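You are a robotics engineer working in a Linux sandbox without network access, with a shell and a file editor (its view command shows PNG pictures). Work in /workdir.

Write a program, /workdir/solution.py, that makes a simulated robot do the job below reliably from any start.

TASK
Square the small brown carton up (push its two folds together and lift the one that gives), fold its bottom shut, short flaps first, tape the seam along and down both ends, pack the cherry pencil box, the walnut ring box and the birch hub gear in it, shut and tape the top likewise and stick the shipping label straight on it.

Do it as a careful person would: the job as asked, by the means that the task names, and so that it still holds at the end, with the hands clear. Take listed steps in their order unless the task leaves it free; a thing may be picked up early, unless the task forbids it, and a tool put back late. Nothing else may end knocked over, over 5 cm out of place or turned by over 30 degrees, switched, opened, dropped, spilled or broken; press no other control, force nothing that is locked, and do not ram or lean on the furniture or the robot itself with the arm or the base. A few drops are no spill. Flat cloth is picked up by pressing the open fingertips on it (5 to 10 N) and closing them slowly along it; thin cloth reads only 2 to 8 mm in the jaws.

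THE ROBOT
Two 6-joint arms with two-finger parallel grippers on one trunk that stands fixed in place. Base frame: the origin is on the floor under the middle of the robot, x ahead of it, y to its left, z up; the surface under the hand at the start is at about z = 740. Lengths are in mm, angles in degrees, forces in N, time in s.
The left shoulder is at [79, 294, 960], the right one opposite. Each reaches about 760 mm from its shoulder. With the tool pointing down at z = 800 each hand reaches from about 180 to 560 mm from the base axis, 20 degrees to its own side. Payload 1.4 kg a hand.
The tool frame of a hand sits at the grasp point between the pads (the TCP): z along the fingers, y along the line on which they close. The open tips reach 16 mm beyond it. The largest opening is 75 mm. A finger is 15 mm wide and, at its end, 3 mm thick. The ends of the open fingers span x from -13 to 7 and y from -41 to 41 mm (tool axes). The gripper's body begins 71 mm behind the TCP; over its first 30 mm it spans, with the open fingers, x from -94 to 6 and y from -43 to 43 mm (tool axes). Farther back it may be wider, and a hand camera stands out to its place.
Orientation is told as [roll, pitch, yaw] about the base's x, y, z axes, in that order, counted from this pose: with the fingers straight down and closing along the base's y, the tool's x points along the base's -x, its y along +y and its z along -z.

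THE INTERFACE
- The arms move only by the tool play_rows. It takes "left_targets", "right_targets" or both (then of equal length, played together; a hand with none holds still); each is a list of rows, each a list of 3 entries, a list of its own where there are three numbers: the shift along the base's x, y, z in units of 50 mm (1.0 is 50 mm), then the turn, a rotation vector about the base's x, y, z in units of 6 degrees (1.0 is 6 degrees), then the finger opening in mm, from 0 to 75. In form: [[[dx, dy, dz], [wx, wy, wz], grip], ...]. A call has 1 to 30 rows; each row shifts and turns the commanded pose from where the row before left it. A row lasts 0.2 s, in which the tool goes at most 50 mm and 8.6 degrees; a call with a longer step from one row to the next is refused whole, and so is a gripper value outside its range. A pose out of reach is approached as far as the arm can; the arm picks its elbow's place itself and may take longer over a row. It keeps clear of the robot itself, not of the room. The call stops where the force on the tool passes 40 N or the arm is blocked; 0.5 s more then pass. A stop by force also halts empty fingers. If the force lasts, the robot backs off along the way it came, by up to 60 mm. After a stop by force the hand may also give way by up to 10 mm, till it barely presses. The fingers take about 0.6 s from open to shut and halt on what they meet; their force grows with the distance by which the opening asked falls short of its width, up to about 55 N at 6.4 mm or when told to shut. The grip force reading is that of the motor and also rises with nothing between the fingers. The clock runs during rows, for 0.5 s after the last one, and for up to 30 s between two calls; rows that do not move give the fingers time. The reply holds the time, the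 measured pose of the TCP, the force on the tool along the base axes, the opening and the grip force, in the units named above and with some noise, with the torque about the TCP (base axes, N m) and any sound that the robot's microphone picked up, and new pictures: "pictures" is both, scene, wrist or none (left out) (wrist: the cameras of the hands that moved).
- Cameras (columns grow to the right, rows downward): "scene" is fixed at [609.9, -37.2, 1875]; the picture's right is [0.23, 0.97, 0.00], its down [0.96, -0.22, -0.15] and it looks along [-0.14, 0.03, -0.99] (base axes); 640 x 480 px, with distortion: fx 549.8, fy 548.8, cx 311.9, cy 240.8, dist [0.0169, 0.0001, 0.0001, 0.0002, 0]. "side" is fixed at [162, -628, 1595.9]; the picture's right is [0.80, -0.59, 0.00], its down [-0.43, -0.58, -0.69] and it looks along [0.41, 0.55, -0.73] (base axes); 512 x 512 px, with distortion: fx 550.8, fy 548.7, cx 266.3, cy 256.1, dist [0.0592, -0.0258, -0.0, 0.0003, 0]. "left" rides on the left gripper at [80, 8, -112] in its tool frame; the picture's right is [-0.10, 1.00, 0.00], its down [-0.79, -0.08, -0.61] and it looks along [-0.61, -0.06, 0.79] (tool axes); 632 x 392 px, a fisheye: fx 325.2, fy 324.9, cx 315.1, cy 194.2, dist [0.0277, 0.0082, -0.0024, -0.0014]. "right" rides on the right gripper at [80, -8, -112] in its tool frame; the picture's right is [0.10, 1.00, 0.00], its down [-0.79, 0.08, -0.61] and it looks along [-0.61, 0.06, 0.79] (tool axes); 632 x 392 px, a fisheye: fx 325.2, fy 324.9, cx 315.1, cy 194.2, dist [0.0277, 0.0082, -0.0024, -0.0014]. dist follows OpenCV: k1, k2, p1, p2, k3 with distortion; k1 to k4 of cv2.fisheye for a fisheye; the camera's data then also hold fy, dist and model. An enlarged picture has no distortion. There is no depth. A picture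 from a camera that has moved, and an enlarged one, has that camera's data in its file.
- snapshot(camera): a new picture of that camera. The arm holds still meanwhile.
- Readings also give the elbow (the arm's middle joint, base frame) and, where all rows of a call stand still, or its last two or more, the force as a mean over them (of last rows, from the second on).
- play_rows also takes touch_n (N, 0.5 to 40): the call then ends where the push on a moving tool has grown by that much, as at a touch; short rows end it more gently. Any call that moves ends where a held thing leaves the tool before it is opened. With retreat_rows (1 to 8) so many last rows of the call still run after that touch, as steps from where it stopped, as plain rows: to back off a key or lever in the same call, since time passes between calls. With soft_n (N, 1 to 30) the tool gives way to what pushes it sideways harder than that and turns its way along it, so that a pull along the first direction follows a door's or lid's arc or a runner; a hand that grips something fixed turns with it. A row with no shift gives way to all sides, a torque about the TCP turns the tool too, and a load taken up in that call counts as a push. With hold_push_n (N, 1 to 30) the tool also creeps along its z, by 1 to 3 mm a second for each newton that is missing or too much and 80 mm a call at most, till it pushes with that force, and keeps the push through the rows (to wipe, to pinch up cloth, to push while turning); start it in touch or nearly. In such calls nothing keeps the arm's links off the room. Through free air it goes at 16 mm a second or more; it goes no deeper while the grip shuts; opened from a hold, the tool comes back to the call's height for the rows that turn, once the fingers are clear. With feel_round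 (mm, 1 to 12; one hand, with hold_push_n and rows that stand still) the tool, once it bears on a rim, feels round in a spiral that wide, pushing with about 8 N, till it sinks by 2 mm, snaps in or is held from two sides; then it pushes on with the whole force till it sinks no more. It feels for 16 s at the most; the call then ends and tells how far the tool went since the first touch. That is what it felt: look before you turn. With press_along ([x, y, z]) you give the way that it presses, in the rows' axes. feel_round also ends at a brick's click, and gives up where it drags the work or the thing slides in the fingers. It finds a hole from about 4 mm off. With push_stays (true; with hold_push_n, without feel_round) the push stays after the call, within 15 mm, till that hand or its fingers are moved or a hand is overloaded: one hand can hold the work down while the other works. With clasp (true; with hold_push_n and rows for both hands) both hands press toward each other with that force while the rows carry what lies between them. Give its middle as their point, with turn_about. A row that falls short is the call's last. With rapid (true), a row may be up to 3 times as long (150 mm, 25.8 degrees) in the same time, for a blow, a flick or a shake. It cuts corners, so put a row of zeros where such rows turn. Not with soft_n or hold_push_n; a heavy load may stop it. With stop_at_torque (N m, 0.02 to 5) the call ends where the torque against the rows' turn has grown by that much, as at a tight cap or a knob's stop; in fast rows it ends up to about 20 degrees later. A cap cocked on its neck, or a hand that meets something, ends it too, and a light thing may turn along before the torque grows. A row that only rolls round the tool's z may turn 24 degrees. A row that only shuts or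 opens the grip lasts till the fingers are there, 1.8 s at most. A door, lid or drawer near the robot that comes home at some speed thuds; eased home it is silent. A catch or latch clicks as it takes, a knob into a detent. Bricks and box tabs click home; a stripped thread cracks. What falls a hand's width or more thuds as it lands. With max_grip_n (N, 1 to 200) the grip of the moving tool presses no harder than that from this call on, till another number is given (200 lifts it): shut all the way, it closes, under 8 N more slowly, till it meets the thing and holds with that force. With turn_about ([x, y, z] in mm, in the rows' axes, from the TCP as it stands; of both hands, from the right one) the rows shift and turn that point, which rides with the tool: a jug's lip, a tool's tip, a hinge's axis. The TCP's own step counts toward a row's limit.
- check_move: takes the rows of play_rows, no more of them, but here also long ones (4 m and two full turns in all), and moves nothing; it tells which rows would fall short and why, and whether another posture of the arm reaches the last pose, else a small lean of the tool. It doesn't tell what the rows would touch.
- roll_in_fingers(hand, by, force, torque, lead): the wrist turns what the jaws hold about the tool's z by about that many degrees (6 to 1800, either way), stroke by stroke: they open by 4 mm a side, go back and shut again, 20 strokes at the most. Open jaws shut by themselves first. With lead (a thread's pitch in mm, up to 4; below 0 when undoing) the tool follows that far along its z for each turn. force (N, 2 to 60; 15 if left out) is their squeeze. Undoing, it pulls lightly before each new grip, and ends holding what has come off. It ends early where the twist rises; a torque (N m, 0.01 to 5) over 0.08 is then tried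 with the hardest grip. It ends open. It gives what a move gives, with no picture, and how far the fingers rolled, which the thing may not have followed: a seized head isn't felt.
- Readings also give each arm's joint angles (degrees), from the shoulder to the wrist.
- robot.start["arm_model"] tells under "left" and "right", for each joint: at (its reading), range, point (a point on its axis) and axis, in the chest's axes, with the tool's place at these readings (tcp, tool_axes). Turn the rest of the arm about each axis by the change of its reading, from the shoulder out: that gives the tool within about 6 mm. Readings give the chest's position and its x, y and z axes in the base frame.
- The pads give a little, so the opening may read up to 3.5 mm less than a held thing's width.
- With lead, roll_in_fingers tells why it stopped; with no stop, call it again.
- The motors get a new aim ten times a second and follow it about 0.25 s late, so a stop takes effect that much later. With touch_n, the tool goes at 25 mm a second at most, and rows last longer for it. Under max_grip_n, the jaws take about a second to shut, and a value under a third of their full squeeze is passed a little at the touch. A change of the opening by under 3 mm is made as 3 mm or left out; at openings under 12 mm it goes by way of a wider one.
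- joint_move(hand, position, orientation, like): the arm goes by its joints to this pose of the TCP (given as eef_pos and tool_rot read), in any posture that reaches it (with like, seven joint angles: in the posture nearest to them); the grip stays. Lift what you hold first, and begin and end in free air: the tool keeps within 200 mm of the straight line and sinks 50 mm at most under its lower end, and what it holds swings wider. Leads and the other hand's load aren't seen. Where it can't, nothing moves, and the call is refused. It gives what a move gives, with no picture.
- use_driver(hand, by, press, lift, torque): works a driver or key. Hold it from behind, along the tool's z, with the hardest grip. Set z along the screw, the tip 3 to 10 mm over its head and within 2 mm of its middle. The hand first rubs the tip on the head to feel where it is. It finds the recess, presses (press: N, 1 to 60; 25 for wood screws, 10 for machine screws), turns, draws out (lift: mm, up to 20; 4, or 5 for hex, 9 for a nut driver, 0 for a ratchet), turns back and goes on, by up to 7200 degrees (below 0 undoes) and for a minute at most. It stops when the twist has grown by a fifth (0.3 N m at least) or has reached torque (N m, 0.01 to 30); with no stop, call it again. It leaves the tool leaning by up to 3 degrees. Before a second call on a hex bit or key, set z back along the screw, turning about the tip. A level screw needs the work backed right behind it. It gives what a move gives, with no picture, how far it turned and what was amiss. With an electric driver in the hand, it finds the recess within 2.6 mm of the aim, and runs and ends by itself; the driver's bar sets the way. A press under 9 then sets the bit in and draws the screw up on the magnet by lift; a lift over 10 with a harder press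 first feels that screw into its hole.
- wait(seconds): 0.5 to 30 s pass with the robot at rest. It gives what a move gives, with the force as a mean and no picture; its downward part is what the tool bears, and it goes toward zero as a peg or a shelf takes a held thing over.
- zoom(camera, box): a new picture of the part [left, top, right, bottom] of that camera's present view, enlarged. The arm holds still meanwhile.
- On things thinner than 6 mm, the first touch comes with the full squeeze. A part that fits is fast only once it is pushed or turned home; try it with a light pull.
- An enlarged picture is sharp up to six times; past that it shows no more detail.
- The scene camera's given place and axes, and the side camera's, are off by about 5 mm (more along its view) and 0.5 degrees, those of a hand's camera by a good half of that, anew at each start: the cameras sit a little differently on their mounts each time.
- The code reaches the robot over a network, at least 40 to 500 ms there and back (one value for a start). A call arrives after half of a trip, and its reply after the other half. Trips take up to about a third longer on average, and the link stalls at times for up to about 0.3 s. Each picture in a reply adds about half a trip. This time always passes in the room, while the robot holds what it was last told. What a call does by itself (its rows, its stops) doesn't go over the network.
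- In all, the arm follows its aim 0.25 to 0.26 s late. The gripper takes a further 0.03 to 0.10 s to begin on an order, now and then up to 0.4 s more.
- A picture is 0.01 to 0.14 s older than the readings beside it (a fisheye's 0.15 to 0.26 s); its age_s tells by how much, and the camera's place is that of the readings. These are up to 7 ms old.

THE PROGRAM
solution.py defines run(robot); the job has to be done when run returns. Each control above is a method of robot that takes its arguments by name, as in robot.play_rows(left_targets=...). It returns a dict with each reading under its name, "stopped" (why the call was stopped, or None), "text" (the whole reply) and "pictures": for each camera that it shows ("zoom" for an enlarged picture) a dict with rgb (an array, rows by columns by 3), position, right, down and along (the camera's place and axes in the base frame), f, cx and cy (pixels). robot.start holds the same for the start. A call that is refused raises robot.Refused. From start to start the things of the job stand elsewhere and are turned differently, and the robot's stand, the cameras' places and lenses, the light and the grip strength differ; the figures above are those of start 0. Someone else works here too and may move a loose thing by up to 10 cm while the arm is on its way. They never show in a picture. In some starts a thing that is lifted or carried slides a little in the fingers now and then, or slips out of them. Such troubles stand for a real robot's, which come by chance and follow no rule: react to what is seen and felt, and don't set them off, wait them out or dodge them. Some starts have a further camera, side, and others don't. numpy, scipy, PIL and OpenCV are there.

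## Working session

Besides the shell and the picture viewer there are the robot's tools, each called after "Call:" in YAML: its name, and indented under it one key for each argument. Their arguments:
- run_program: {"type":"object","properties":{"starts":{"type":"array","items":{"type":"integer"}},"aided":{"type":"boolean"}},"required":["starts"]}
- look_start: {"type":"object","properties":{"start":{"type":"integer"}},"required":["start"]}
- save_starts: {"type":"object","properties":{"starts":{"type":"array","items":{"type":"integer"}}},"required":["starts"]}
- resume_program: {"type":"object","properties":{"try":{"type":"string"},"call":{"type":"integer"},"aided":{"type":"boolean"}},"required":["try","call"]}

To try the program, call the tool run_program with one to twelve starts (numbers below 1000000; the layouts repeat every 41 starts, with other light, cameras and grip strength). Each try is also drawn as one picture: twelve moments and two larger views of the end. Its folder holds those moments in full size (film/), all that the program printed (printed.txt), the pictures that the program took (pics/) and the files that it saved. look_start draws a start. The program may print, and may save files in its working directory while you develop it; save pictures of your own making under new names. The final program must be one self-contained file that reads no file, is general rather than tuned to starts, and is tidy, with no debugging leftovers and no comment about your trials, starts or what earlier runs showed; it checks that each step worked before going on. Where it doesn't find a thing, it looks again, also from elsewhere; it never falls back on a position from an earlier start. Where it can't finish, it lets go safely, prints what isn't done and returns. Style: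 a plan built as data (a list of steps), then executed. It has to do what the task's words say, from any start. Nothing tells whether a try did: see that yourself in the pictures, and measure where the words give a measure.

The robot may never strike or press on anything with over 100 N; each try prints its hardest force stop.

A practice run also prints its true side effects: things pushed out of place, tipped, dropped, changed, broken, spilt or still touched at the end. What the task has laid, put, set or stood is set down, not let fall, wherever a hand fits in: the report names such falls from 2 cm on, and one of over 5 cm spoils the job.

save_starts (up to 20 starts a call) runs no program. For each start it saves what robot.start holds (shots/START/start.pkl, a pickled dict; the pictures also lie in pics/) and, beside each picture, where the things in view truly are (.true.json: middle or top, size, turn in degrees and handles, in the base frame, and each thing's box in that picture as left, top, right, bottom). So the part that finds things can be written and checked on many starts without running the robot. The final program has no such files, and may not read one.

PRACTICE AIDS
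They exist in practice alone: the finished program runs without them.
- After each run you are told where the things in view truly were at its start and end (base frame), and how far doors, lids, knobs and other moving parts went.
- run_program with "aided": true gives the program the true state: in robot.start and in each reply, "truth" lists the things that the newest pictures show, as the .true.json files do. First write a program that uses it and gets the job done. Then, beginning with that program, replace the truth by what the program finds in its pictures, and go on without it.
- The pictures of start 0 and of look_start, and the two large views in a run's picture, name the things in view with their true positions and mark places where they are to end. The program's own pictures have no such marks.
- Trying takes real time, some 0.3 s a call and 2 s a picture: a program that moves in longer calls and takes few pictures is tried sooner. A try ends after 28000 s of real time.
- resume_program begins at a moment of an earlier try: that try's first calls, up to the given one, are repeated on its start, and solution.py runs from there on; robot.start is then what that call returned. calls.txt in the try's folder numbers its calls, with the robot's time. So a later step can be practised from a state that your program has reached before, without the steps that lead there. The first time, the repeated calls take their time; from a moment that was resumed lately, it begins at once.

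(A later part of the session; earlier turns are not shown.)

```bash
cd /workdir; cat src/a_geom.py src/a_solid.py src/b_rig.py
```

```text
import copy
import itertools
from functools import partial

import cv2
import numpy as np
from scipy import linalg, ndimage, optimize
from scipy.spatial.transform import Rotation

# ----------------------------------------------------------------------------- geometry

HANDS = LEFT, RIGHT = 'left', 'right'
SIDE = {LEFT: 1, RIGHT: -1}
OTHER = {LEFT: RIGHT, RIGHT: LEFT}
X, Y, Z = np.eye(3)
DOWN = np.diag([-1.0, 1.0, -1.0])
LEVEL, STILL = X + Y, np.zeros(3)
TABLE = 740.0


def vec(*x):
    return np.array(x, float)


def sin(a):
    return np.sin(np.radians(a))


def cos(a):
    return np.cos(np.radians(a))


def tan(a):
    return np.tan(np.radians(a))


def atan2(y, x):
    return np.degrees(np.arctan2(y, x))


def wrap(a, period=360):
    return (a + period / 2) % period - period / 2


def norm(v):
    return np.linalg.norm(v, axis=-1)


def unit(v):
    return np.asarray(v, float) / norm(v)[..., None]


def turn(v):
    """Rotation matrix of a rotation vector in degrees."""
    return Rotation.from_rotvec(v, degrees=True).as_matrix()


def turn_of(R):
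    return Rotation.from_matrix(R).as_rotvec(degrees=True)


def heading(yaw):
    return np.stack([cos(yaw), sin(yaw), 0 * sin(yaw)], -1)


def yaw_of(v):
    return atan2(v[1], v[0])


def aim(z, x):
    """Tool axes with the fingers along z and the camera toward x."""
    z = unit(z)
    x = unit(x - z * (x * z).sum(-1, keepdims=True))
    return np.stack([x, np.cross(z, x), z], -1)


def tool(yaw, lean=0, roll=0):
    """Fingers down, leant toward the heading yaw, then rolled about themselves."""
    return turn(yaw * Z) @ turn(-lean * Y) @ DOWN @ turn(roll * Z)


# ----------------------------------------------------------------------------- the arms

TIP = vec(-3, 0, 16)
UPPER, FORE, FORE_BEND, WRIST, HAND, OFFSET = 264.0, 252.24, 13.76, 74.0, 166.3, 44.0
LIMITS = np.array([[-148, 173], [-88, 118], [20, 175], [-88, 88], [2, 178], [-118, 118]])


def inverse(hand, p, R):
    """Joint angles for TCP poses (any leading shape); the elbow reads straight where out of reach."""
    s = SIDE[hand]
    x, z = R[..., 0], R[..., 2]
    w = p - HAND * z - OFFSET * x - vec(60, 300 * s, 960)
    az = atan2(w[..., 1], w[..., 0])
    pitch = atan2(-z[..., 2], z[..., 0] * cos(az) + z[..., 1] * sin(az))
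    out = np.hypot(w[..., 0], w[..., 1]) - 20 - WRIST * cos(pitch)
    up = w[..., 2] + WRIST * sin(pitch)
    c = (out ** 2 + up ** 2 - UPPER ** 2 - FORE ** 2) / (2 * UPPER * FORE)
    bend = np.degrees(np.arccos(np.clip(c, -1, 1)))
    q2 = atan2(out, up) - atan2(FORE * sin(bend), UPPER + FORE * cos(bend))
    q3 = bend + FORE_BEND - 50 * np.maximum(c - 1, 0)
    q5 = 90 + s * np.degrees(np.arcsin(np.clip(z[..., 1] * cos(az) - z[..., 0] * sin(az), -1, 1)))
    n = np.stack([sin(pitch) * cos(az), sin(pitch) * sin(az), cos(pitch)], -1)
    q6 = -s * atan2((x * np.cross(n, z)).sum(-1), -(x * n).sum(-1))
    return np.stack([-s * az, q2, q3, wrap(pitch - q2 - q3 + 90), q5, q6], -1)


def forward(hand, q):
    """TCP, tool axes, and a point on each joint's axis with that axis."""
    s = SIDE[hand]
    q = np.asarray(q, float)[..., None]
    q1, q2, q3, q4, q5, q6 = (q[..., k, :] for k in range(6))
    out = cos(q1) * X - s * sin(q1) * Y
    side = np.cross(Z, out)
    pitch = q2 + q3 + q4 - 90
    link, n = cos(pitch) * out - sin(pitch) * Z, sin(pitch) * out + cos(pitch) * Z
    base = vec(60, 300 * s, 960) + 0 * out
    shoulder = base + 20 * out
    elbow = shoulder + UPPER * (sin(q2) * out + cos(q2) * Z)
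    wrist = elbow + FORE * (sin(q2 + q3 - FORE_BEND) * out + cos(q2 + q3 - FORE_BEND) * Z)
    centre = wrist + WRIST * link
    z = sin(q5) * link - s * cos(q5) * side
    x = -cos(q6) * n - s * sin(q6) * np.cross(n, z)
    return (centre + HAND * z + OFFSET * x, np.stack([x, np.cross(z, x), z], -1),
            np.stack([base, shoulder, elbow, wrist, centre, centre], -2),
            np.stack([-s * Z + 0 * out, side, side, side, s * n, -s * z], -2))


def leeway(q):
    """Degrees left to the nearest joint limit."""
    return np.minimum(q - LIMITS[:, 0], LIMITS[:, 1] - q).min(-1)


def hand_balls(hand, opening):
    """Balls (x, y, z, radius) in tool axes that cover the gripper and its camera."""
    finger = [(-3, 2, 10, 6), (-8, 4, -8, 11), (-12, 7, -32, 17), (-38, 7, -45, 14),
              (-12, 9, -58, 18), (-44, 9, -60, 16), (-74, 9, -62, 13)]
    balls = [(x, s * (y + opening / 2), z, r) for x, y, z, r in finger for s in (-1, 1)]
    balls += [(x, y, -86, 17) for x in (-79, -44, -9) for y in (-28, 0, 28)]
    balls += [(-44, 0, -118, 31), (-44, 0, -145, 33), (-44, 0, -170, 42)]
    balls += [(x, 8 * SIDE[hand], -120, r) for x, r in ((10, 8), (35, 8), (58, 8), (86, 19))]
    return np.array(balls, float)


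def placed(balls, p, R):
    centres = p[..., None, :] + balls[:, :3] @ np.swapaxes(R, -1, -2)
    return np.concatenate([centres, np.broadcast_to(balls[:, 3:], centres.shape[:-1] + (1,))], -1)


def arm_balls(hand, q, opening=0):
    """Balls in the base frame that cover the hand, the wrist, the forearm and the upper arm."""
    p, R, P, axes = forward(hand, q)
    links = [(P[..., 4, :] + 68 * SIDE[hand] * axes[..., 4, :], 42), (P[..., 3, :], 48), ((P[..., 3, :] + P[..., 4, :]) / 2, 48)]
    links += [(P[..., 2, :] * (1 - t) + P[..., 3, :] * t, 34) for t in (0, .25, .5, .75)]
    links += [(P[..., 2, :] * (1 - t) + P[..., 1, :] * t, 36) for t in (.2, .4)]
    links = np.stack([np.concatenate([c, np.full(c.shape[:-1] + (1,), r)], -1) for c, r in links], -2)
    return np.concatenate([placed(hand_balls(hand, opening), p, R), links], -2)


def gap_to_box(balls, low, high, origin=np.zeros(3), axes=np.eye(3)):
    p = (balls[..., :3] - origin) @ axes
    d = np.maximum(np.asarray(low) - p, p - np.asarray(high))
    return (norm(np.maximum(d, 0)) + np.minimum(d.max(-1), 0) - balls[..., 3]).min(-1)


def gap_between(a, b):
    d = norm(a[..., :, None, :3] - b[..., None, :, :3]) - a[..., :, None, 3] - b[..., None, :, 3]
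    return d.min((-1, -2))


def gap_to_trunk(balls):
    gap = PLATFORM.gap(balls)
    for x, y, r in ((-45, 0, 30), (60, 300, 60), (60, -300, 60)):
        top = np.inf if y == 0 else 965
        d = np.hypot(np.hypot(balls[..., 0] - x, balls[..., 1] - y), np.maximum(balls[..., 2] - top, 0))
        gap = np.minimum(gap, (d - r - balls[..., 3]).min(-1))
    return gap



class Block:
    """A cuboid: its middle, its size and its axes."""

    def __init__(self, c, size, axes=np.eye(3)):
        self.c, self.half, self.axes = np.asarray(c, float), np.asarray(size, float) / 2, axes

    def points(self, local):
        """Base-frame points from coordinates that run from -1 to 1."""
        return self.c + (local * self.half) @ self.axes.T

    def corners(self):
        return self.points(np.array(list(itertools.product((-1, 1), repeat=3))))

    def gap(self, balls):
        return gap_to_box(balls, -self.half, self.half, self.c, self.axes)

    def depth(self, eye, rays):
        """How far along each ray the block begins; infinite where the ray misses it."""
        with np.errstate(divide='ignore', invalid='ignore'):
            ends = (np.array([-self.half, self.half])[:, None] - (eye - self.c) @ self.axes) / (rays @ self.axes)
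        near, far = ends.min(0).max(-1), ends.max(0).min(-1)
        return np.where((near < far) & (far > 0), near, np.inf)


def lying(x, y, yaw, size, foot=TABLE):
    return Block((x, y, foot + size[2] / 2), size, turn(yaw * Z))


def drum(c, radius, height, axes=np.eye(3), n=6):
    """An upright cylinder, as blocks that cross at its axis."""
    size = 2 * radius * vec(cos(90 / n), sin(90 / n), 0) * 1.02 + height * Z
    return [Block(c, size, axes @ turn(180 * k / n * Z)) for k in range(n)]


def set_down(blocks, x, y, yaw):
    """Blocks that are given in a thing's own axes, for that thing lying on the table."""
    axes = turn(yaw * Z)
    return [Block(vec(x, y, TABLE) + axes @ b.c, 2 * b.half, axes @ b.axes) for b in blocks]


def grid(reach, step):
    """Shifts over the table."""
    line = np.arange(-(reach // step), reach // step + 1) * step
    return np.array([(x, y, 0) for x in line for y in line], float)


PLATFORM, HEAD = Block((41.5, 0, 820), (243, 880, 60)), Block((-25, 0, 1530), (90, 190, 60))

# ----------------------------------------------------------------------------- motion

STICTION = vec(0.33, 0.4, 0.15, 1.05, 1.0, 0.78)    # degrees by which an unloaded joint trails its command
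DRAG = vec(0.1, 0.13, 0.18, 0.35, 0.2, 0.2)         # and so many more for each N m on it
SAG = vec(0, 0, -0.27, 0, 0, 0)
STIFFNESS = vec(80, 80, 80, 10, 10, 10)             # N m per radian
FLEX = vec(0.1, 0.03, 0.06, 0.35, 0.2, 0.2)         # degrees per N m that the motors do not read
RATES = vec(1.6, 1.3, 1.0, 0.9, 0.9, 0.6)           # how much of the tool's speed each joint takes up


class Fault(Exception):
    """A step did not work out."""


class At:
    """A waypoint: the arm's working point at p, tool axes R, the opening, and the force and moment to exert."""

    def __init__(self, p=None, R=None, grip=None, push=None, twist=(0, 0, 0)):
        self.p, self.R, self.grip = p, R, grip
        self.push = push if push is None or len(push) == 6 else np.r_[push, twist]

    def after(self, last):
        return At(*(old if new is None else new for new, old in
                    zip((self.p, self.R, self.grip, self.push), (last.p, last.R, last.grip, last.push))))

    def toward(self, end, t):
        return At(self.p + t * (end.p - self.p), turn(t * turn_of(end.R @ self.R.T)) @ self.R,
                  end.grip, self.push + t * (end.push - self.push))


class Arm:
    """One arm: what it reads, where it truly is, and the command that gets its soft joints to a waypoint.

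    Its error holds joint offsets, passing joint offsets, a shift of its foot, a shift of its hand
    and a turn of its camera; the pictures tell what they are."""

    DOUBT = np.r_[0.6, 0.7, 0.7, 2.8, 1.8, 1.8, [0.12] * 3, [0.25] * 3, [3] * 6, [0.25] * 3]

    def __init__(self, name, reply):
        self.name, self.point, self.load, self.cargo = name, TIP, None, None
        self.error = np.zeros(21)
        self.read(reply)
        self.grip = min(75.0, self.width)
        self.resync()

    def doubt(self):
        """The error's covariance before any picture: joint offsets hardly show at a hand that points down."""
        tcp, _, origins, axes = forward(self.name, inverse(self.name, vec(400, 280 * SIDE[self.name], 800), DOWN))
        root = np.diag(self.DOUBT)
        root[12:15, :6] = -0.85 * np.radians(np.cross(axes, tcp - origins)).T * self.DOUBT[:6]
        return root @ root.T

    def read(self, reply):
        R = Rotation.from_euler('xyz', reply[self.name + '_tool_rot'], degrees=True).as_matrix() @ DOWN
        self.reading = np.array(reply[self.name + '_eef_pos'], float), R
        self.width = reply[self.name + '_width']
        self.force = np.array(reply[self.name + '_contact_force'], float)

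    def resync(self):
        self.sent, self.lag, self.trim = self.reading, np.zeros(6), np.zeros(6)
        self.give = FLEX * self.torques(inverse(self.name, *self.reading), np.zeros(6))[0]
        self.q, self.push = self.angles(), np.zeros(6)

    def angles(self, error=None):
        error = self.error if error is None else error
        return inverse(self.name, *self.reading) + error[:6] + error[6:12] + self.give

    def pose(self, q=None, error=None):
        """The true TCP and tool axes, as the arm stands or at other joint angles."""
        error = self.error if error is None else error
        tcp, R = forward(self.name, self.angles(error) if q is None else q)[:2]
        return tcp + error[12:15] + R @ error[15:18], R

    def at(self, q, push=(0, 0, 0)):
        tcp, R = self.pose(q)
        return At(tcp + R @ self.point, R, self.grip, push)

    @property
    def now(self):
        return self.at(self.angles(), self.push)

    @property
    def goal(self):
        return self.at(self.q, self.push)

    def joints(self, at):
        return inverse(self.name, at.p - at.R @ (self.point + self.error[15:18]) - self.error[12:15], at.R)

    def leeway(self, at):
        return leeway(self.joints(at) - self.error[:6])

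    def balls(self):
        balls = arm_balls(self.name, self.q, self.grip)
        return balls if self.cargo is None else np.vstack([balls, placed(self.cargo, *self.pose(self.q))])

    def torques(self, q, push):
        """What the arm's own weight puts on each joint, and what each exerts for the load and the push."""
        tcp, R, origins, axes = forward(self.name, q)

        def moment(force, p):
            return np.cross(axes, p - origins) @ force / 1000

        own = moment(-8 * Z, tcp + R @ vec(-35, 0, -105))
        own += sum(moment(-weight * Z, origins[k]) * (np.arange(6) < k) for k, weight in ((2, 12), (3, 7), (4, 4)))
        exerted = moment(push[:3], tcp + R @ self.point) + axes @ push[3:]
        if self.load:
            exerted += moment(self.load[0] * Z, tcp + R @ self.load[1])
        return own, exerted

    def command(self, at):
        """The pose to command so that the arm arrives at this waypoint and exerts its push."""
        q = self.joints(at)
        own, exerted = self.torques(q, at.push)
        friction = STICTION + DRAG * np.abs(own - exerted)
        self.lag, self.give = np.clip(self.lag + 8 * (q - self.q), -friction, friction), FLEX * (own - exerted)
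        self.q, self.grip, self.push = q, at.grip, at.push
        q = q - self.error[:6] - self.error[6:12] - self.give + self.lag + self.trim + SAG + np.degrees(exerted / STIFFNESS)
        return forward(self.name, np.clip(q, LIMITS[:, 0], LIMITS[:, 1]))[:2]

    def believe(self, error):
        self.q = self.q + (error - self.error)[:12].reshape(2, 6).sum(0)
        self.error = error


class Rig:
    """Both arms and the cameras."""

    def __init__(self, robot):
        self.robot, self.reply, self.rested = robot, robot.start, True
        self.arms = {hand: Arm(hand, robot.start) for hand in HANDS}
        self.left, self.right = self.arms[LEFT], self.arms[RIGHT]

    def call(self, control, **arguments):
        try:
            self.reply = getattr(self.robot, control)(**arguments)
        except self.robot.Refused as refusal:
            raise Fault(f'{control} was refused: {refusal}')
        for arm in self.arms.values():
            if arm.name + '_eef_pos' in self.reply:
                arm.read(self.reply)
        return self.reply

    def rest(self):
        """Lets the arms creep to a stop."""
        if not self.rested:
            self.call('wait', seconds=0.7)
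        self.rested = True

    def move(self, speed=30, spin=6, rows=1, pictures='none', **arguments):
        """Straight moves through waypoints, given by hand name; two hands keep step leg by leg."""
        legs = {hand: arguments.pop(hand) for hand in HANDS if hand in arguments}
        legs = {hand: leg if isinstance(leg, list) else [leg] for hand, leg in legs.items()}
        last = {hand: self.arms[hand].goal for hand in legs}
        paths = {hand: [] for hand in legs}
        for k in range(max(map(len, legs.values()))):
            ends = {hand: (leg[k] if k < len(leg) else At()).after(last[hand]) for hand, leg in legs.items()}
            n = int(np.ceil(max(max(rows, norm(ends[hand].p - last[hand].p) / speed,
                                    norm(turn_of(ends[hand].R @ last[hand].R.T)) / spin) for hand in legs)))
            for hand in legs:
                paths[hand] += [last[hand].toward(ends[hand], (i + 1) / n) for i in range(n)]
            last = ends
        return self.play(paths, pictures, **arguments)

    def play(self, paths, pictures='none', **arguments):
        """Plays one waypoint a row. A stop by force is a fault unless a touch was asked for."""
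        for hand, path in paths.items():
            if min(map(self.arms[hand].leeway, path)) < -3:
                raise Fault(f'the {hand} arm cannot reach there')
        targets = {hand: [] for hand in paths}
        for hand in paths:
            self.arms[hand].q = self.arms[hand].angles()
        for points in zip(*paths.values()):
            steps = {}
            for hand, at in zip(paths, points):
                arm = self.arms[hand]
                (p0, R0), arm.sent = arm.sent, arm.command(at)
                steps[hand] = arm.sent[0] - p0, turn_of(arm.sent[1] @ R0.T)
            n = int(max(max(norm(shift) / 49, norm(w) / 8.5) for shift, w in steps.values())) + 1
            for hand, (shift, w) in steps.items():
                targets[hand] += [[(shift / 50 / n).tolist(), (w / 6 / n).tolist(), float(self.arms[hand].grip)]] * n
        count, self.rested = len(next(iter(targets.values()))), False
        for k in range(0, count, 30):
            reply = self.call('play_rows', pictures=pictures if k + 30 >= count else 'none', **arguments,
                              **{hand + '_targets': rows[k:k + 30] for hand, rows in targets.items()})
            if reply['stopped'] or 'out of reach' in reply['text']:
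                for hand in paths:
                    self.arms[hand].resync()
                if 'touch_n' not in arguments:
                    raise Fault(f"the move was cut short: {reply['stopped'] or 'out of reach'}")
                break
        return reply

    def settle(self, *hands, within=2.0):
        """Works off what friction and sag have left of the last move, for hands that touch nothing."""
        for _ in range(3):
            self.rest()
            off = [self.arms[hand] for hand in hands if norm(self.arms[hand].now.p - self.arms[hand].goal.p) > within]
            for arm in off:
                short = arm.q - arm.angles()
                arm.trim = np.clip(arm.trim + np.where(short * arm.lag > 0, short, 0), -5, 5)
            if off:
                self.move(**{arm.name: At() for arm in off})

    def glide(self, spin=8, **corners):
        """Moves by the joints, through the given joint angles."""
        paths = {}
        for hand, (qs, grip) in corners.items():
            arm = self.arms[hand]
            paths[hand] = [At(grip=grip).after(arm.at(q)) for q in joint_path([arm.q, *qs], spin)]
        n = max(map(len, paths.values()))
        return self.play({hand: path + path[-1:] * (n - len(path)) for hand, path in paths.items()})

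    def gap(self, hand, q, opening, blocks):
        """How far the arm, and what it carries, is from everything else at these joint angles."""
        arm = self.arms[hand]
        balls = arm_balls(hand, q, opening)
        if arm.cargo is not None:
            balls = np.concatenate([balls, placed(arm.cargo, *forward(hand, q)[:2])], -2)
        joints = forward(hand, q)[2]
        ahead = ((joints[..., 4, :] - joints[..., 0, :]) * unit(joints[..., 1, :] - joints[..., 0, :])).sum(-1)
        gaps = [(balls[..., 2] - balls[..., 3]).min(-1) - TABLE, gap_to_trunk(balls), ahead - 60,
                gap_between(balls, self.arms[OTHER[hand]].balls())] + [block.gap(balls) for block in blocks]
        return np.min(gaps, 0)

    def route(self, hand, end, opening, blocks, margin=30):
        """Joint angles to pass through, so as to reach the end with room to spare."""
        start = self.arms[hand].q
        ends = self.gap(hand, np.array([start, end]), opening, blocks)
        random = np.random.default_rng(0)
        routes = [[start, end]]
        for wide in np.linspace(0.15, 1, 400):
            hub = (start + end) / 2 + wide * (random.normal(size=6) * (25, 20, 25, 30, 25, 30) + (-10, -25, -20, 15, 0, 0))
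            a, b = random.uniform(0.4, 1, 2)
            vias = [q + t * (hub - (start + end) / 2) + t * random.uniform() * ((start + end) / 2 - q)
                    for q, t in ((start, a), (end, b))]
            routes.append([start, *np.clip(vias, LIMITS[:, 0] + 8, LIMITS[:, 1] - 8), end])
        best, spare = None, -np.inf
        for route in sorted(routes, key=lambda r: np.abs(np.diff(r, axis=0) * RATES).max(1).sum()):
            q = joint_path(route, 5)
            need = np.minimum(margin, np.minimum(ends[0] + 0.5 * np.abs((q - start) * RATES).max(1),
                                                 ends[1] + 0.5 * np.abs((q - end) * RATES).max(1)) - 3)
            left = (self.gap(hand, q, opening, blocks) - need).min()
            if left > spare:
                best, spare = route[1:], left
            if left >= 0:
                break
        if spare < -margin / 2:
            raise Fault(f'the {hand} arm finds no free way')
        return best

    def travel(self, hand, to, blocks=(), spin=8):
        """Through free air to a waypoint, or to joint angles."""
        arm = self.arms[hand]
        end, grip = (arm.joints(to), arm.grip if to.grip is None else to.grip) if isinstance(to, At) else (to, arm.grip)
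        self.eyes.forget(hand)
        arm.trim = np.zeros(6)
        return self.glide(spin, **{hand: (self.route(hand, end, max(grip, arm.grip), blocks), grip)})


def joint_path(corners, step):
    return np.vstack([np.linspace(a, b, int(np.abs((b - a) * RATES).max() / step) + 2)[1:]
                      for a, b in zip(corners, corners[1:])])
```

```bash
cd /workdir; cat src/d_box.py src/d_things.py src/e_job.py
```

```text
# ----------------------------------------------------------------------------- the carton

LENGTH, WIDTH, HEIGHT, FLAP, BOARD = 220.0, 150.0, 101.0, 76.0, 3.0
STEP = 4.0                                              # the short flaps hinge so far below the long ones
LYING, ON_FLAPS, UPRIGHT = 'lying', 'on its flaps', 'upright'
NEAR, FAR = 'near', 'far'
NUMBERS = 'x', 'y', 'yaw', 'shear', LEFT, RIGHT, NEAR, FAR


class Box:
    """The carton: its place, its heading from the left end to the right, the angle at its near left
    corner, and how far each flap on the rim is folded. Lying, its rim faces the robot."""

    def __init__(self, numbers, stance):
        self.numbers, self.stance = np.array(numbers, float), stance
        x, y, self.yaw, self.shear = self.numbers[:4]
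        self.u, self.w, self.up = heading(self.yaw), heading(self.yaw + 90), Z
        if stance == LYING:
            self.w, self.up = Z, -self.w
            self.middle = vec(x, y, TABLE + BOARD + WIDTH / 2 * sin(self.shear))
        else:
            self.middle = vec(x, y, TABLE + HEIGHT / 2 + (FLAP if stance == ON_FLAPS else BOARD))
        self.s = cos(self.shear) * self.u + sin(self.shear) * self.w

    def __getitem__(self, name):
        return self.numbers[NUMBERS.index(name)]

    def but(self, stance=None, **changes):
        return Box([changes.get(name, self[name]) for name in NUMBERS], stance or self.stance)

    def at(self, along=0, across=0, up=0):
        """A point measured from the middle of the rim."""
        return self.middle + along * self.u + across * self.w + (up + HEIGHT / 2) * self.up

    def crease(self, flap):
        """The middle of a flap's crease, the direction of the crease, and the way inward."""
        sign = 1 if flap in (LEFT, NEAR) else -1
        if flap in HANDS:
            inward = sign * np.cross(self.s, self.up)
            return self.at(-sign * LENGTH / 2, 0, -STEP) - BOARD / 2 * inward, self.s, inward
        return self.at() - sign * (WIDTH * self.s + BOARD * self.w) / 2, self.u, sign * self.w

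    def plates(self):
        plates, lower = [], 0 if self.stance == UPRIGHT else FLAP
        for flap in NUMBERS[4:]:
            hinge, along, inward = self.crease(flap)
            length, height = (WIDTH, HEIGHT - 2 * STEP) if flap in HANDS else (LENGTH, HEIGHT)
            folded = cos(self[flap]) * self.up + sin(self[flap]) * inward
            for way, size in ((-self.up, (length + 2, BOARD, height + lower)), (folded, (length - 2, BOARD, FLAP))):
                plates.append(Block(hinge + size[2] / 2 * way, size, np.c_[along, np.cross(way, along), way]))
        return plates

    def bulk(self):
        """One block round it all."""
        axes = np.c_[self.u, self.w, self.up]
        points = np.vstack([plate.corners() for plate in self.plates()]) @ axes
        return Block(axes @ (points.max(0) + points.min(0)) / 2, np.ptp(points, axis=0), axes)


def flat_box(x, y, yaw):
    return Box((x, y, yaw, 2, 0, 0, 0, 0), LYING)

# ----------------------------------------------------------------------------- the other things

class Thing:
    """Something that lies on the table at a place (x, y, yaw). All else is given in its own axes: the blocks
    whose outline shows in a kind of image, the blocks and balls that cover it, and how wide it is in the jaws."""

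    def __init__(self, name, kind, shape, bulk=None, balls=None, width=0, weight=0, middle=(0, 0, 0), period=360, sketch=None):
        self.name, self.kind, self.shape, self.bulk, self.balls = name, kind, shape, bulk or shape, np.array(balls)
        self.width, self.weight, self.middle, self.period = width, weight, vec(*middle), period
        self.sketch = sketch or shape
        self.span = 2 * max(norm(block.c[:2]) + norm(block.half[:2]) for block in self.shape)

    def model(self, place):
        return set_down(self.shape, *place)

    def rough(self, place):
        return set_down(self.sketch, *place)

    def blocks(self, place):
        return set_down(self.bulk, *place)

    def cover(self, place):
        return laid(self.balls, place)


def laid(balls, places):
    places = np.asarray(places, float)
    return placed(balls, places * LEVEL + TABLE * Z, turn(places[..., 2:] * Z))


def standing(x, y, size):
    return Block((x, y, size[2] / 2), size)


GUN = Thing('tape gun', redness, [Block((-89, -17.5, 29), (127, 21, 30)), *drum((36, 8.5, 54), 37.5, 1)],
            [standing(-89, -17.5, (128, 22, 46)), *drum((36, 8.5, 29), 54, 58, n=4), standing(122, -36, (64, 54, 58))],
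            [(x, -17.5, 29, 19) for x in (-137, -110, -80, -50)] + [(141.5, -50.5, z, 13) for z in (14, 31, 48)]
            + [(36 + 30 * cos(a), 8.5 + 30 * sin(a), 31, 28) for a in range(0, 360, 60)] + [(110, -25, 22, 22)],
            width=22, weight=3.8, middle=(25, 0, 30))
PENCIL_BOX = Thing('pencil box', warmth, [standing(0, 0, (150, 48, 34))],
                   balls=[(x, 0, 17, 29) for x in range(-54, 55, 27)], width=48, weight=1, middle=(0, 0, 17), period=180)
RING_BOX = Thing('ring box', warmth, [standing(0, 0, (52, 52, 40))],
                 balls=[(0, 0, 20, 38)], width=52, weight=0.5, middle=(0, 0, 20), period=90)
GEAR = Thing('hub gear', faint_warmth, [Block((0, 0, 6), (54, 4.5, 12), turn(a * Z)) for a in range(0, 180, 30)]
             + drum((0, 0, 6), 19, 12, n=4) + drum((0, 0, 14), 12.5, 28, n=4), drum((0, 0, 14), 28, 28, n=4),
             balls=[(0, 0, 10, 29)], width=53, weight=0.2, middle=(0, 0, 8), period=30, sketch=drum((0, 0, 8), 24, 16, n=3))
LABEL = Thing('label', paleness, [Block((0, 0, 75), (114, 76, 0.4))], [standing(28, 0, (120, 122, 74)), standing(-44, 0, (28, 76, 76))])
FLAT_CARTON = Thing('carton', warmth, [standing(0, 0, (373, 253, 8))], period=180,
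                    balls=[(182.5 * x / 6, 122.5 * y / 4, 4, 4) for x in range(-6, 7) for y in range(-4, 5) if abs(x) == 6 or abs(y) == 4])
PLACARD = Thing('placard', lightness, [Block((-21, 0, 130), (1, 421, 300), turn(30 * Y))],
                [Block((x, 0, 130), (4, 424, 304), turn(lean * Y)) for x, lean in ((-21, 30), (76, -10))] + [standing(3, 0, (198, 424, 10))])
TABLE_TOP = Thing('table', coolness, [Block((0, 0, 0), (700, 1200, 0.2))])
WALLS = [standing(0, 700, (3000, 200, 1500)), standing(450, 0, (200, 3000, 1500))]
ITEMS = PENCIL_BOX, RING_BOX, GEAR

# ----------------------------------------------------------------------------- the workplace

PARKED = vec(-10, -25, 110, 55, 90, 0)
WORK_YAW = -39.0                                        # the carton's heading at which both arms reach all they must


def together(*poses):
    """Waypoints by hand, from a row of poses of both hands."""
    return {hand: [pose[hand] for pose in poses] for hand in poses[0]}


def backed(at, by, grip=None):
    """The same pose, drawn back along the fingers."""
    return At(at.p - by * at.R[:, 2], at.R, at.grip if grip is None else grip, STILL)


def raised(at, by, grip=None):
    return At(at.p + by * Z, at.R, at.grip if grip is None else grip, STILL)


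def distinct(places, apart=12):
    return [place for k, place in enumerate(places) if all(norm(place - other) > apart for other in places[:k])]


class Job:
    """The robot and what it knows of the things on the table."""

    def __init__(self, rig):
        self.rig, self.eyes, self.arms = rig, rig.eyes, rig.arms
        self.move, self.left, self.right = rig.move, rig.left, rig.right
        self.table = self.box = self.opening_place = self.spot = self.label = self.held = None
        self.places, self.taken, self.packed = {}, {}, []

    def things(self, *without):
        return [block for thing, place in self.places.items() if thing not in without for block in thing.blocks(place)]

    def loose(self, *without):
        return self.things(*without) + (self.box.plates() if self.box else [])

    def walls(self):
        return [] if self.table is None else set_down(WALLS, *self.table)

    def blocks(self, *without):
        return self.loose(*without) + self.walls()

    def room(self, balls, places):
        """How far these balls, laid at each of the places, are from the things that must stay where they are."""
        return np.min([block.gap(laid(balls, places)) for block in self.things(*ITEMS)], 0)

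    def margin(self, points):
        """How far inside the table's edges these points lie."""
        top = TABLE_TOP.model(self.table)[0]
        return (top.half - np.abs((points - top.c) @ top.axes))[..., :2].min(-1)

    def ease(self, hand, poses, opening, blocks):
        """How much the arm has to spare in these poses, in its joints and all round; below 0 they will not do."""
        q = np.array([self.arms[hand].joints(at) for at in poses])
        if leeway(q).min() < 9:
            return leeway(q).min() - 9
        balls = arm_balls(hand, q, opening)
        room = [block.gap(balls).min() for block in blocks] + [(balls[:, 4:, 2] - balls[:, 4:, 3]).min() - TABLE + 8]
        return min(leeway(q).min() - 9, gap_to_trunk(balls).min() - 15, 2 * min(room) - 10)

    def go(self, **goals):
        for hand, goal in goals.items():
            self.rig.travel(hand, goal, self.blocks())

    def park(self, *hands):
        self.go(**{hand: PARKED for hand in hands if norm(self.arms[hand].q - PARKED) > 10})

    def look_from_elsewhere(self, hand, target, sights, **options):
        q, sight = self.eyes.vantage(hand, target, self.blocks(), sights, **options)
        self.go(**{hand: q})
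        sights.append(sight)
        return self.eyes.look(hand)

    def fit_box(self, views, states=({},), **spread):
        """Fits the carton's outline, in one of these states; the numbers named may be about so far from what is believed."""
        loose = dict.fromkeys(NUMBERS[4:], 1.5) if self.box.shear > 5 else {}
        spread = {'x': 12, 'y': 12, 'yaw': 5, **loose, **spread}

        def model(numbers):
            return self.box.but(**dict(zip(spread, numbers))).plates()

        guess = np.array([self.box[name] for name in spread])
        turned = [guess + a * (np.arange(len(guess)) == 2) for a in (0, -8, 8, -16, 16, -26, 26)]
        views = [view.without(self.things(PLACARD)) for view in views]
        places = distinct([guess] + [search([self.eyes.updated(view)], model, turned, grid(120, 8))[1] for view in views[:2]])
        guesses = [[state.get(name, value) for name, value in zip(spread, place)] for place in places for state in states]
        found = self.eyes.locate(views, model, guesses, list(spread.values()))
        if found is not None:
            self.box = self.box.but(**dict(zip(spread, found)))
        return found is not None

    def fit_thing(self, views, thing):
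        place = self.places[thing]
        turned = [place + (0, 0, a) for a in np.linspace(-45, 45, 13) if abs(a) <= thing.period / 2]
        views = [view.without(self.loose(thing, PLACARD)) for view in views]
        guesses = [place] + [search([self.eyes.updated(view)], thing.model, turned, grid(130, 5), thing.kind, 5)[1] for view in views]
        found = self.eyes.locate(views, thing.model, distinct(guesses, 6), (10, 10, 6), kind=thing.kind)
        if found is not None:
            self.places[thing] = found
        return found is not None

    def seek(self, name, fits, middle, size, hands, free):
        """Looks from above and from these hands until the views fit; the free hands may move for a better look."""
        views, sights = [self.eyes.look(around=middle, size=size)] + [self.eyes.look(hand) for hand in hands], []
        for hand in (*free, *free, None):
            if fits(views):
                return
            if hand:
                views = [self.look_from_elsewhere(hand, middle, sights), self.eyes.look(around=middle, size=size)]
        raise Fault(f'the {name} is not to be seen')

    def find(self, thing, *hands, free=()):
        middle = thing.model(self.places[thing])[0].c
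        self.seek(thing.name, lambda views: self.fit_thing(views, thing), middle, thing.span + 240, hands, free)
        return self.places[thing]

    def find_box(self, *hands, free=(), **spread):
        self.seek('carton', lambda views: self.fit_box(views, **spread), self.box.middle, 520, hands, free)
        return self.box

    def approach(self, poses, **spread):
        """Brings hands to their poses at the carton and looks from there; goes again if it is not where it was."""
        for _ in range(3):
            goals = poses(self.box)
            self.go(**goals)
            again = poses(self.find_box(*goals, **spread))
            if all(norm(again[hand].p - goals[hand].p) < 30 for hand in goals):
                return self.box
        raise Fault('the carton does not stay where it is')

    def study_box(self, hands=HANDS, looks=2, **spread):
        """Looks at the carton from several sides, which also tells where the hands truly are."""
        views, sights = [self.eyes.look(around=self.box.middle, size=520)], []
        for hand in hands:
            for _ in range(looks):
                views.append(self.look_from_elsewhere(hand, self.box.middle, sights))
            self.park(hand)
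        if not self.fit_box(views, **spread):
            self.find_box(free=hands, **spread)
        return self.box


# ----------------------------------------------------------------------------- picking and putting

class Hold:
    """A hand's hold on a thing: the fingertips and the tool axes, in the thing's own axes."""

    def __init__(self, hand, thing, tip, R, width=None, worth=25):
        self.hand, self.thing, self.tip, self.R, self.worth = hand, thing, vec(*tip), R, worth
        self.width = width or thing.width
        self.opening = min(75, self.width + 30)

    def at(self, place, up=0, back=0, grip=None):
        axes = turn(place[2] * Z)
        return backed(At(vec(place[0], place[1], TABLE + up) + axes @ self.tip, axes @ self.R), back, grip)

    def in_hand(self, points):
        return (points - self.tip) @ self.R + TIP

    def cargo(self):
        return np.c_[self.in_hand(self.thing.balls[:, :3]), self.thing.balls[:, 3]]

    def ease(self, job, place, blocks):
        return job.ease(self.hand, [self.at(place, *offset) for offset in ((0, 0), (25, 70))], self.opening, blocks)


def easiest(job, holds):
    """Of these holds on a thing, the easiest and the thing's place as it counts for that hold; None if none will do."""
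    thing, blocks = holds[0].thing, job.blocks(holds[0].thing)
    ways = [(hold, job.places[thing] + (0, 0, a)) for hold in holds for a in range(0, 360, thing.period)]
    ease = [min(hold.ease(job, place, blocks), hold.worth) for hold, place in ways]
    return ways[np.argmax(ease)] if max(ease) >= 0 else None


def holds_it(job, hold):
    return -5 < job.arms[hold.hand].width - hold.width < 4


def check_hold(job, hold):
    if not holds_it(job, hold):
        raise Fault(f'the {hold.thing.name} is not in the fingers')


def reach_for(job, hold):
    """Brings the open fingers round a thing, looking on the way; false if it is not where it was."""
    hand, thing = hold.hand, hold.thing
    job.go(**{hand: hold.at(job.places[thing], 25, 70, hold.opening)})
    for speed, offsets in ((15, [(25, 40), (25, 10)]), (8, [(0, 0)])):
        before, q = job.places[thing], job.arms[hand].q
        place = job.find(thing, hand, free=[hand])
        if norm(hold.at(place).p - hold.at(before).p) > 20 or abs(place[2] - before[2]) > 20:
            return False
        if norm(job.arms[hand].q - q) > 15:
            job.go(**{hand: hold.at(place, 25, 70)})
            job.move(15, **{hand: hold.at(place, 25, 10)})
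        job.move(speed, **{hand: [hold.at(place, *offset) for offset in offsets]})
        job.rig.settle(hand, within=2.5)
    return True


def pick(job, *holds):
    """Takes a thing up from the table by one of these holds."""
    thing = holds[0].thing
    for _ in range(6):
        if not (way := easiest(job, holds)):
            raise Fault(f'the {thing.name} is out of reach')
        hold, job.places[thing] = way
        if not reach_for(job, hold):
            continue
        hand, arm, place = hold.hand, job.arms[hold.hand], job.places[thing]
        job.move(rows=5, **{hand: At(grip=0)})
        job.rig.show('grip', [hand])
        if holds_it(job, hold):
            job.held, arm.load, arm.cargo = hold, (thing.weight, hold.in_hand(thing.middle)), hold.cargo()
            job.taken.setdefault(thing, []).append(job.places.pop(thing))
            job.move(15, **{hand: [hold.at(place, 30), hold.at(place, 50, 60)]})
            check_hold(job, hold)
            return hold
        job.move(rows=3, **{hand: At(grip=hold.opening)})
        job.move(20, **{hand: hold.at(place, 25, 70)})
    raise Fault(f'the {thing.name} could not be taken')


def release(job, hold, by):
    arm = job.arms[hold.hand]
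    check_hold(job, hold)
    job.held = arm.load = arm.cargo = None
    job.move(rows=2, **{hold.hand: At(push=-1 * Z)})
    job.move(rows=4, **{hold.hand: At(grip=min(75, hold.width + by), push=STILL)})


def put(job, hold, place):
    """Sets what is held down on the table."""
    hand = hold.hand
    job.arms[hand].point = TIP
    job.go(**{hand: hold.at(place, 50, 60)})
    job.move(15, **{hand: [hold.at(place, 30), hold.at(place, 15)]})
    job.move(5, **{hand: hold.at(place)})
    release(job, hold, 30)
    job.move(20, **{hand: hold.at(place, 25, 70)})
    job.places[hold.thing] = np.array(place, float)
```

```bash
cd /workdir; cat src/f_form.py src/m_plan.py; cat dev/o14.py dev/k.py
```

```text
# ----------------------------------------------------------------------------- forming the carton

FORMING = 410, 0, -75                                   # where the tube is stood to be squared
OPENED = 14                                             # from this angle on a finger fits into the lying tube


def on_flat(hand, place, point, up=0, push=STILL):
    """The shut fingertips on a point of the flat carton, leaning as far as the arm's reach asks."""
    p = vec(*place[:2], TABLE + 10 + up) + turn(place[2] * Z) @ point
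    way = p - vec(60, 300 * SIDE[hand], p[2])
    return At(p, tool(yaw_of(way), np.interp(norm(way), (250, 400, 680), (-10, 12, 48))), 0, push)


def next_stroke(job):
    """Places that bring the flat carton nearer to its goal, past the things around it; none once it is there."""
    now = job.box.numbers[:3]
    off = (job.opening_place - now) * (1, 1, 0) + wrap(job.opening_place[2] - now[2]) * Z
    room = job.room(FLAT_CARTON.balls, now)
    if (np.abs(off) < (11, 20, 6)).all():
        return []
    steps = np.array([off * LEVEL + aside + a * np.clip(off[2], -42, 42) * Z for aside in grid(90, 15) for a in np.linspace(0, 1, 7)])
    parts = np.linspace(0, 1, 7)
    least = np.min([job.room(FLAT_CARTON.balls, now + t * steps) for t in parts[1:]], 0)
    cost = norm((off - steps) * (1, 1, 4)) + 20 * np.maximum(min(room, job.room(FLAT_CARTON.balls, now + off), 15) - 2 - least, 0)
    return [now + t * steps[cost.argmin()] for t in parts]


def slide_flat(job):
    """Slides the flat carton under the fingertips of both hands to where it can be opened."""
    def touching(place, *how):
        line = heading(-90 - (places[0][2] + places[-1][2]) / 2)
        return {hand: on_flat(hand, place, -SIDE[hand] * line / np.abs(line / (145, 98, 1)).max(), *how) for hand in HANDS}

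    def dragging(before, place):
        ways = {hand: at.p - touching(before)[hand].p for hand, at in touching(place).items()}
        return {hand: At(at.p, at.R, push=4 * ways[hand] / max(norm(ways[hand]), 2) - 7 * Z) for hand, at in touching(place).items()}

    for _ in range(8):
        if not (places := next_stroke(job)):
            return
        if norm(job.approach(lambda box: touching(box.numbers[:3], 70)).numbers[:3] - places[0]) > 12:
            continue
        job.move(15, **touching(places[0], 15))
        job.move(5, **touching(places[0]))
        job.move(rows=4, **touching(places[0], 0, -7 * Z)); job.rig.show('pressed')
        job.move(10, **together(*map(dragging, places, places[1:]))); job.rig.show('slid')
        for _ in range(2):
            lags = {hand: (at.p - job.arms[hand].now.p) * LEVEL for hand, at in touching(places[-1]).items()}
            if max(map(norm, lags.values())) > 6:
                job.move(10, **{hand: At(job.arms[hand].goal.p + np.clip(lag, -20, 20)) for hand, lag in lags.items()}); job.rig.show('more')
        job.move(rows=3, **touching(places[-1]))
        job.move(15, **touching(places[-1], 70))
        job.box = flat_box(*places[-1])
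        job.park(*HANDS)
        job.find_box(*HANDS, free=HANDS)
    raise Fault('the flat carton does not follow the fingers')


def at_fold(box, hand, out, up):
    """The shut fingers beyond one fold of the flat carton, their flat side toward it."""
    inward, lean = SIDE[hand] * box.u, 30 * (hand == LEFT)
    return At(box.middle * LEVEL - (186 + out) * inward + (TABLE + up) * Z, aim(tan(lean) * inward - Z, box.up), 0, STILL)


def open_flat(job):
    """Pushes the two folds together and lifts the right one, so that the carton opens into a tube."""
    def pressing(force):
        return At(foot, push=max(force - 7, 6) * u - 18 * Z)

    def lifting(angle, force=0, out=6):
        return At(corner + (out + WIDTH * cos(angle)) * u + (1 + WIDTH * sin(angle) - np.interp(angle, (10, 60), (0, 18))) * Z,
                  aim(-tan(np.interp(angle, (28, 70, 90), (0, 5, 20))) * u - Z, box.up), 0, -force * u)

    if job.box.shear > OPENED:
        return
    slide_flat(job)
    box = job.approach(lambda box: {hand: at_fold(box, hand, 20, 90) for hand in HANDS})
    job.move(**{hand: at_fold(box, hand, 20, 35) for hand in HANDS})
    if norm(job.find_box(*HANDS).middle - box.middle) > 20:
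        raise Fault('the carton has been moved')
    box = job.box
    u, out = box.u, {LEFT: 10, RIGHT: 16}
    job.move(**{hand: at_fold(box, hand, out[hand], 12) for hand in HANDS})
    job.move(3, rows=5, **{hand: [at_fold(box, hand, out[hand], -3), At(push=-5 * Z)] for hand in HANDS})
    for hand in HANDS:
        print('touch', hand, job.eyes.touched(hand, TABLE))
    foot = job.left.now.p
    job.move(8, rows=3, left=pressing(0), right=[at_fold(box, RIGHT, -4, 5), At(at_fold(box, RIGHT, -10, 5).p, push=-12 * u)])
    job.rig.show('pushed')
    corner = box.middle * LEVEL + TABLE * Z + ((job.left.now.p - box.middle) @ u + LENGTH + 3) * u
    angles = 2, 2.5, 3, 3.5, *np.arange(4, 9, 0.7), 11, 13, 16, *range(20, 86, 5)
    forces = np.interp(angles, (1.5, 4, 9, 16, 25, 35, 60, 75), (13, 29, 29, 22, 14, 10, 4, 2))
    job.move(left=[*map(pressing, forces)], right=[*map(lifting, angles, forces)])
    job.rig.show('up'); job.rig.seen()
    job.move(right=[*map(lifting, (70, 55, 40, 25)), lifting(20, out=46), raised(lifting(20, out=46), 110)])
    job.move(rows=3, left=At(push=STILL))
    job.move(left=At(job.left.goal.p - 25 * u + 110 * Z))
    middle = corner - (LENGTH - WIDTH * cos(26)) / 2 * u
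    job.box = box.but(x=middle[0], y=middle[1], shear=26)
    if job.find_box(*HANDS, free=HANDS, shear=10).shear < OPENED:
        raise Fault('the carton stayed flat')


def stand_on_flaps(job):
    """Pinches the upper bottom flap of the lying tube and swings the tube onto its top flaps."""
    def swinging(angle, way, up=0, grip=None, back=0):
        box, end = job.box, job.box.but(ON_FLAPS, **dict(zip(NUMBERS, FORMING)))
        u = heading(box.yaw + way * (end.yaw - box.yaw))
        rim = turn(-angle * u) @ np.cross(u, Z)
        hinge = (1 - way) * (box.crease(FAR)[0] - 40 * box.u) + way * (end.crease(FAR)[0] - 40 * end.u)
        hinge[2] = TABLE + (HEIGHT + FLAP) * sin(angle) + (5 + WIDTH * sin(box.shear)) * cos(angle) + up
        inward = -turn(-max(45 - angle, 0) * u) @ rim
        return At(hinge + 52 * rim - back * inward, aim(inward + tan(30) * u, -u), grip, STILL)

    job.park(RIGHT)
    job.approach(lambda box: {LEFT: swinging(0, 0, 50, 54, 22)}, shear=3)
    job.move(left=swinging(0, 0, -6, 54, 22))
    job.move(10, left=swinging(0, 0, -2, 54, -8))
    job.move(rows=5, left=swinging(0, 0, 18, 0, -4))
    job.rig.show('pinch')
    if job.left.width < 1.2:
        raise Fault('the fingers missed the bottom flap')
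    job.move(20, left=[swinging(45, 0.1, 25), swinging(62, 0.6, 25), swinging(90, 1, 25)])
    job.move(8, left=swinging(90, 1, -1))
    job.move(rows=3, left=At(grip=30))
    job.move(left=backed(job.left.goal, 80))
    job.box = job.box.but(ON_FLAPS, **dict(zip(NUMBERS, FORMING)))
    job.study_box([LEFT], 1, shear=5)


def on_diagonal(box, shear, out=0, up=0, force=0):
    """The sides of the shut fingers on the two sharp corners of the standing tube."""
    diagonal, poses = unit(LENGTH * box.u + WIDTH * box.s), {}
    ahead = cos(52) * np.cross(Z, diagonal) - sin(52) * Z
    half = np.hypot(LENGTH + WIDTH * cos(shear), WIDTH * sin(shear)) / 2
    for hand in HANDS:
        inward = SIDE[hand] * diagonal
        poses[hand] = At(box.middle - (half + 5 + out) * inward + 30 * ahead + up * Z,
                         aim(ahead + tan(17) * inward, np.cross(diagonal, -ahead)), 0, force * inward)
    return poses


def square_up(job):
    """Squeezes the long diagonal past square, so far that the tube springs back square."""
    shear = 138
    for attempt in range(4):
        box = job.approach(lambda box: on_diagonal(box, box.shear, 45, 60), shear=4)
        job.move(**on_diagonal(box, box.shear, 25))
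        job.move(8, **together(on_diagonal(box, box.shear, 3),
                               *(on_diagonal(box, a, force=3) for a in np.linspace(box.shear + 15, shear, 4))))
        job.rig.show('squeezed'); job.rig.seen()
        job.move(10, **together(on_diagonal(box, 100), on_diagonal(box, 80, 25)))
        job.move(**on_diagonal(box, 80, 45, 110))
        job.box = box.but(yaw=yaw_of(LENGTH * box.u + WIDTH * box.s) - atan2(WIDTH, LENGTH), shear=88)
        box = job.find_box(*HANDS, shear=10)
        if box.shear > 86.5:
            return
        shear += 90 - box.shear
    raise Fault('the carton does not stay square')

# ----------------------------------------------------------------------------- the plan

def choose_places(job):
    """Within what the arms can reach, where to open the carton and where to shut it, clear of the things that stay."""
    def roomiest(balls, liked, xs, ys, dislike):
        places = np.array([(x, y, liked[2]) for x in xs for y in ys], float)
        return places[np.argmax(np.minimum(job.room(np.array(balls), places), 35) - norm((places - liked) * dislike))]

    fingers = [(x, y, z, r) for x in (-205, 205) for y, z, r in ((0, 15, 15), (20, 55, 25), (50, 110, 45))]
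    job.opening_place = roomiest([*FLAT_CARTON.balls, *fingers], (435, job.box['y'], -90), range(410, 451, 5), range(-100, 41, 10), (0.3, 0.05, 0))
    corners = [(x, y, z, 3) for x in (-113, 113) for y in (-78, -40, 0, 40, 78) for z in (3, 70)]
    gun = [(147, y, 54, 14) for y in (-20, 20)] + [(206, 0, 160, 60)]
    job.spot = roomiest(corners + gun, (432, -55, WORK_YAW), range(402, 443, 5), range(-75, -34, 5), (0.4, 0.4, 0))[:2]


class Step:
    """Actions that are tried again from the first if one of them fails."""

    def __init__(self, text, *actions, tries=3):
        self.text, self.actions, self.tries = text, actions, tries


def shutting(end):
    return [Step(f'fold the {end} shut, short flaps first, and take the tape gun',
                 shift_box, fold_short_flaps, trap_short_flaps, fold_near_flap, hold_long_flaps, take_gun),
            Step(f"tape the {end}'s seam along and down both ends", tape_right_end, tape_left_end, tries=1),
            Step('lay the tape gun down', lay_gun_down)]


PLAN = [Step('find the table', find_table),
        Step('find the things on it', survey),
        Step('choose the places of work', choose_places, Job.study_box),
        Step('move the goods out of the way', make_room),
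        Step('open the flat carton', open_flat, tries=5),
        Step('stand it bottom up', stand_on_flaps),
        Step('square it up', square_up),
        *(Step(f'crease the {flap} short flap', partial(crease_short_flap, flap=flap)) for flap in (RIGHT, LEFT)),
        Step('turn the tape gun for the taping', turn_gun),
        *shutting('bottom'),
        Step('turn the carton over', turn_over, tries=1),
        *(Step(f'pack the {thing.name}', partial(pack, thing=thing)) for thing in PACKING),
        *shutting('top'),
        Step('put the tape gun back', return_gun),
        Step('stick the label on', stick_label),
        Step('press the label down', press_label)]

LET_GO = [dict(zip(NUMBERS[4:], angles)) for angles in            # how the flaps come to rest when the shutting is broken off
          ((24, 24, 0, 0), (55, 55, 0, 0), (88, 55, 0, 0), (88, 86, 0, 30), (88, 88, 25, 33), (88, 88, 48, 33), (88, 88, 48, 48))]


def back_off(job, hand):
    """Lets go and draws the hand clear; what it carries is put back."""
    arm = job.arms[hand]
    job.move(rows=3, **{hand: At(arm.now.p, push=STILL)})
    if job.held and job.held.hand == hand and holds_it(job, job.held):
        job.move(10, **{hand: raised(arm.goal, np.clip(TABLE + 200 - arm.goal.p[2], 20, 190))})
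        put(job, job.held, job.taken[job.held.thing][-1])
    arm.point, arm.load, arm.cargo = TIP, None, None
    if job.rig.gap(hand, arm.q, arm.grip, job.loose()) < 30:
        job.move(rows=3, **{hand: At(grip=min(75, arm.width + 25 * (arm.width > 1.2)))})
        ways = [raised(backed(arm.goal, back), up) for back, up in ((60, 0), (45, 25), (25, 50), (0, 60))]
        spare = [min(arm.leeway(at), job.rig.gap(hand, arm.joints(at), arm.grip, []) - 20, 0) for at in ways]
        job.move(15, **{hand: ways[np.argmax(spare)]})


def let_go_of_all(job):
    """Frees and parks both hands, as far as that can be done."""
    for action in (back_off, Job.park):
        for hand in (RIGHT, LEFT):
            try:
                action(job, hand)
            except Fault as fault:
                print(f'The {hand} hand is not clear: {fault}.')
    job.held = None


def look_again(job):
    for thing in job.taken:
        if thing not in job.places and thing not in job.packed:
            discover(job, thing, look_round(job, {}), {})
    if job.box and job.box.shear > 70 and job.box[RIGHT] > 10:
        job.study_box(looks=1, states=[{}, *LET_GO], shear=4, **dict.fromkeys(NUMBERS[4:], 8))
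    elif job.box:
        job.find_box(free=HANDS, shear=5)


def carry_out(job, step):
    for attempt in range(step.tries):
        try:
            if attempt:
                look_again(job)
            for action in step.actions:
                action(job)
            return True
        except Fault as fault:
            print(f'Could not {step.text}: {fault}.')
            let_go_of_all(job)
    return False


def run(robot):
    job = Job(Rig(robot))
    for done, step in enumerate(PLAN):
        if not carry_out(job, step):
            print('Not done: ' + '; '.join(step.text for step in PLAN[done:]) + '.')
            return
    print('The carton is packed, taped and labelled.')
exec(open('/workdir/dev/k.py').read())
b=B0(432,-55,-39,90)
for flap in (LEFT,RIGHT):
    for a in (0,15,30,45,58):
        at=pinching_short_flap(b,flap,a); q=J(RIGHT,at); B=arm_balls(RIGHT,q,3); P=b.plates()
        g=[gap_to_box(B[:,None],-P[k].half,P[k].half,P[k].c,P[k].axes) for k in (5,7)]
        A=np.c_[b.u,b.w,Z]
        print(flap,a,q.round(),'tip',((at.p-b.at())@A).round(),'z',(at.R[:,2]@A).round(2),'x',(at.R[:,0]@A).round(2),'near',g[0].min().round(),g[0].argmin(),'far',g[1].min().round())
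exec(open('/workdir/dev/core.py').read())
def J(h,at): return inverse(h,at.p-at.R@TIP,at.R)
def rep(h,path,grip=0):
    q=np.array([J(h,a) for a in path]); m=np.minimum(q-LIMITS[:,0],LIMITS[:,1]-q).min(0); B=arm_balls(h,q,grip)
    return f"{m.min():4.0f}(J{m.argmin()+1}) t{gap_to_trunk(B).min():4.0f}"
def lee(h,path): return leeway(np.array([J(h,a) for a in path])).min()
def B0(x=420,y=15,yaw=-70,shear=90,st=ON_FLAPS,f=(0,0,0,0)): return Box((x,y,yaw,shear,*f),st)
```

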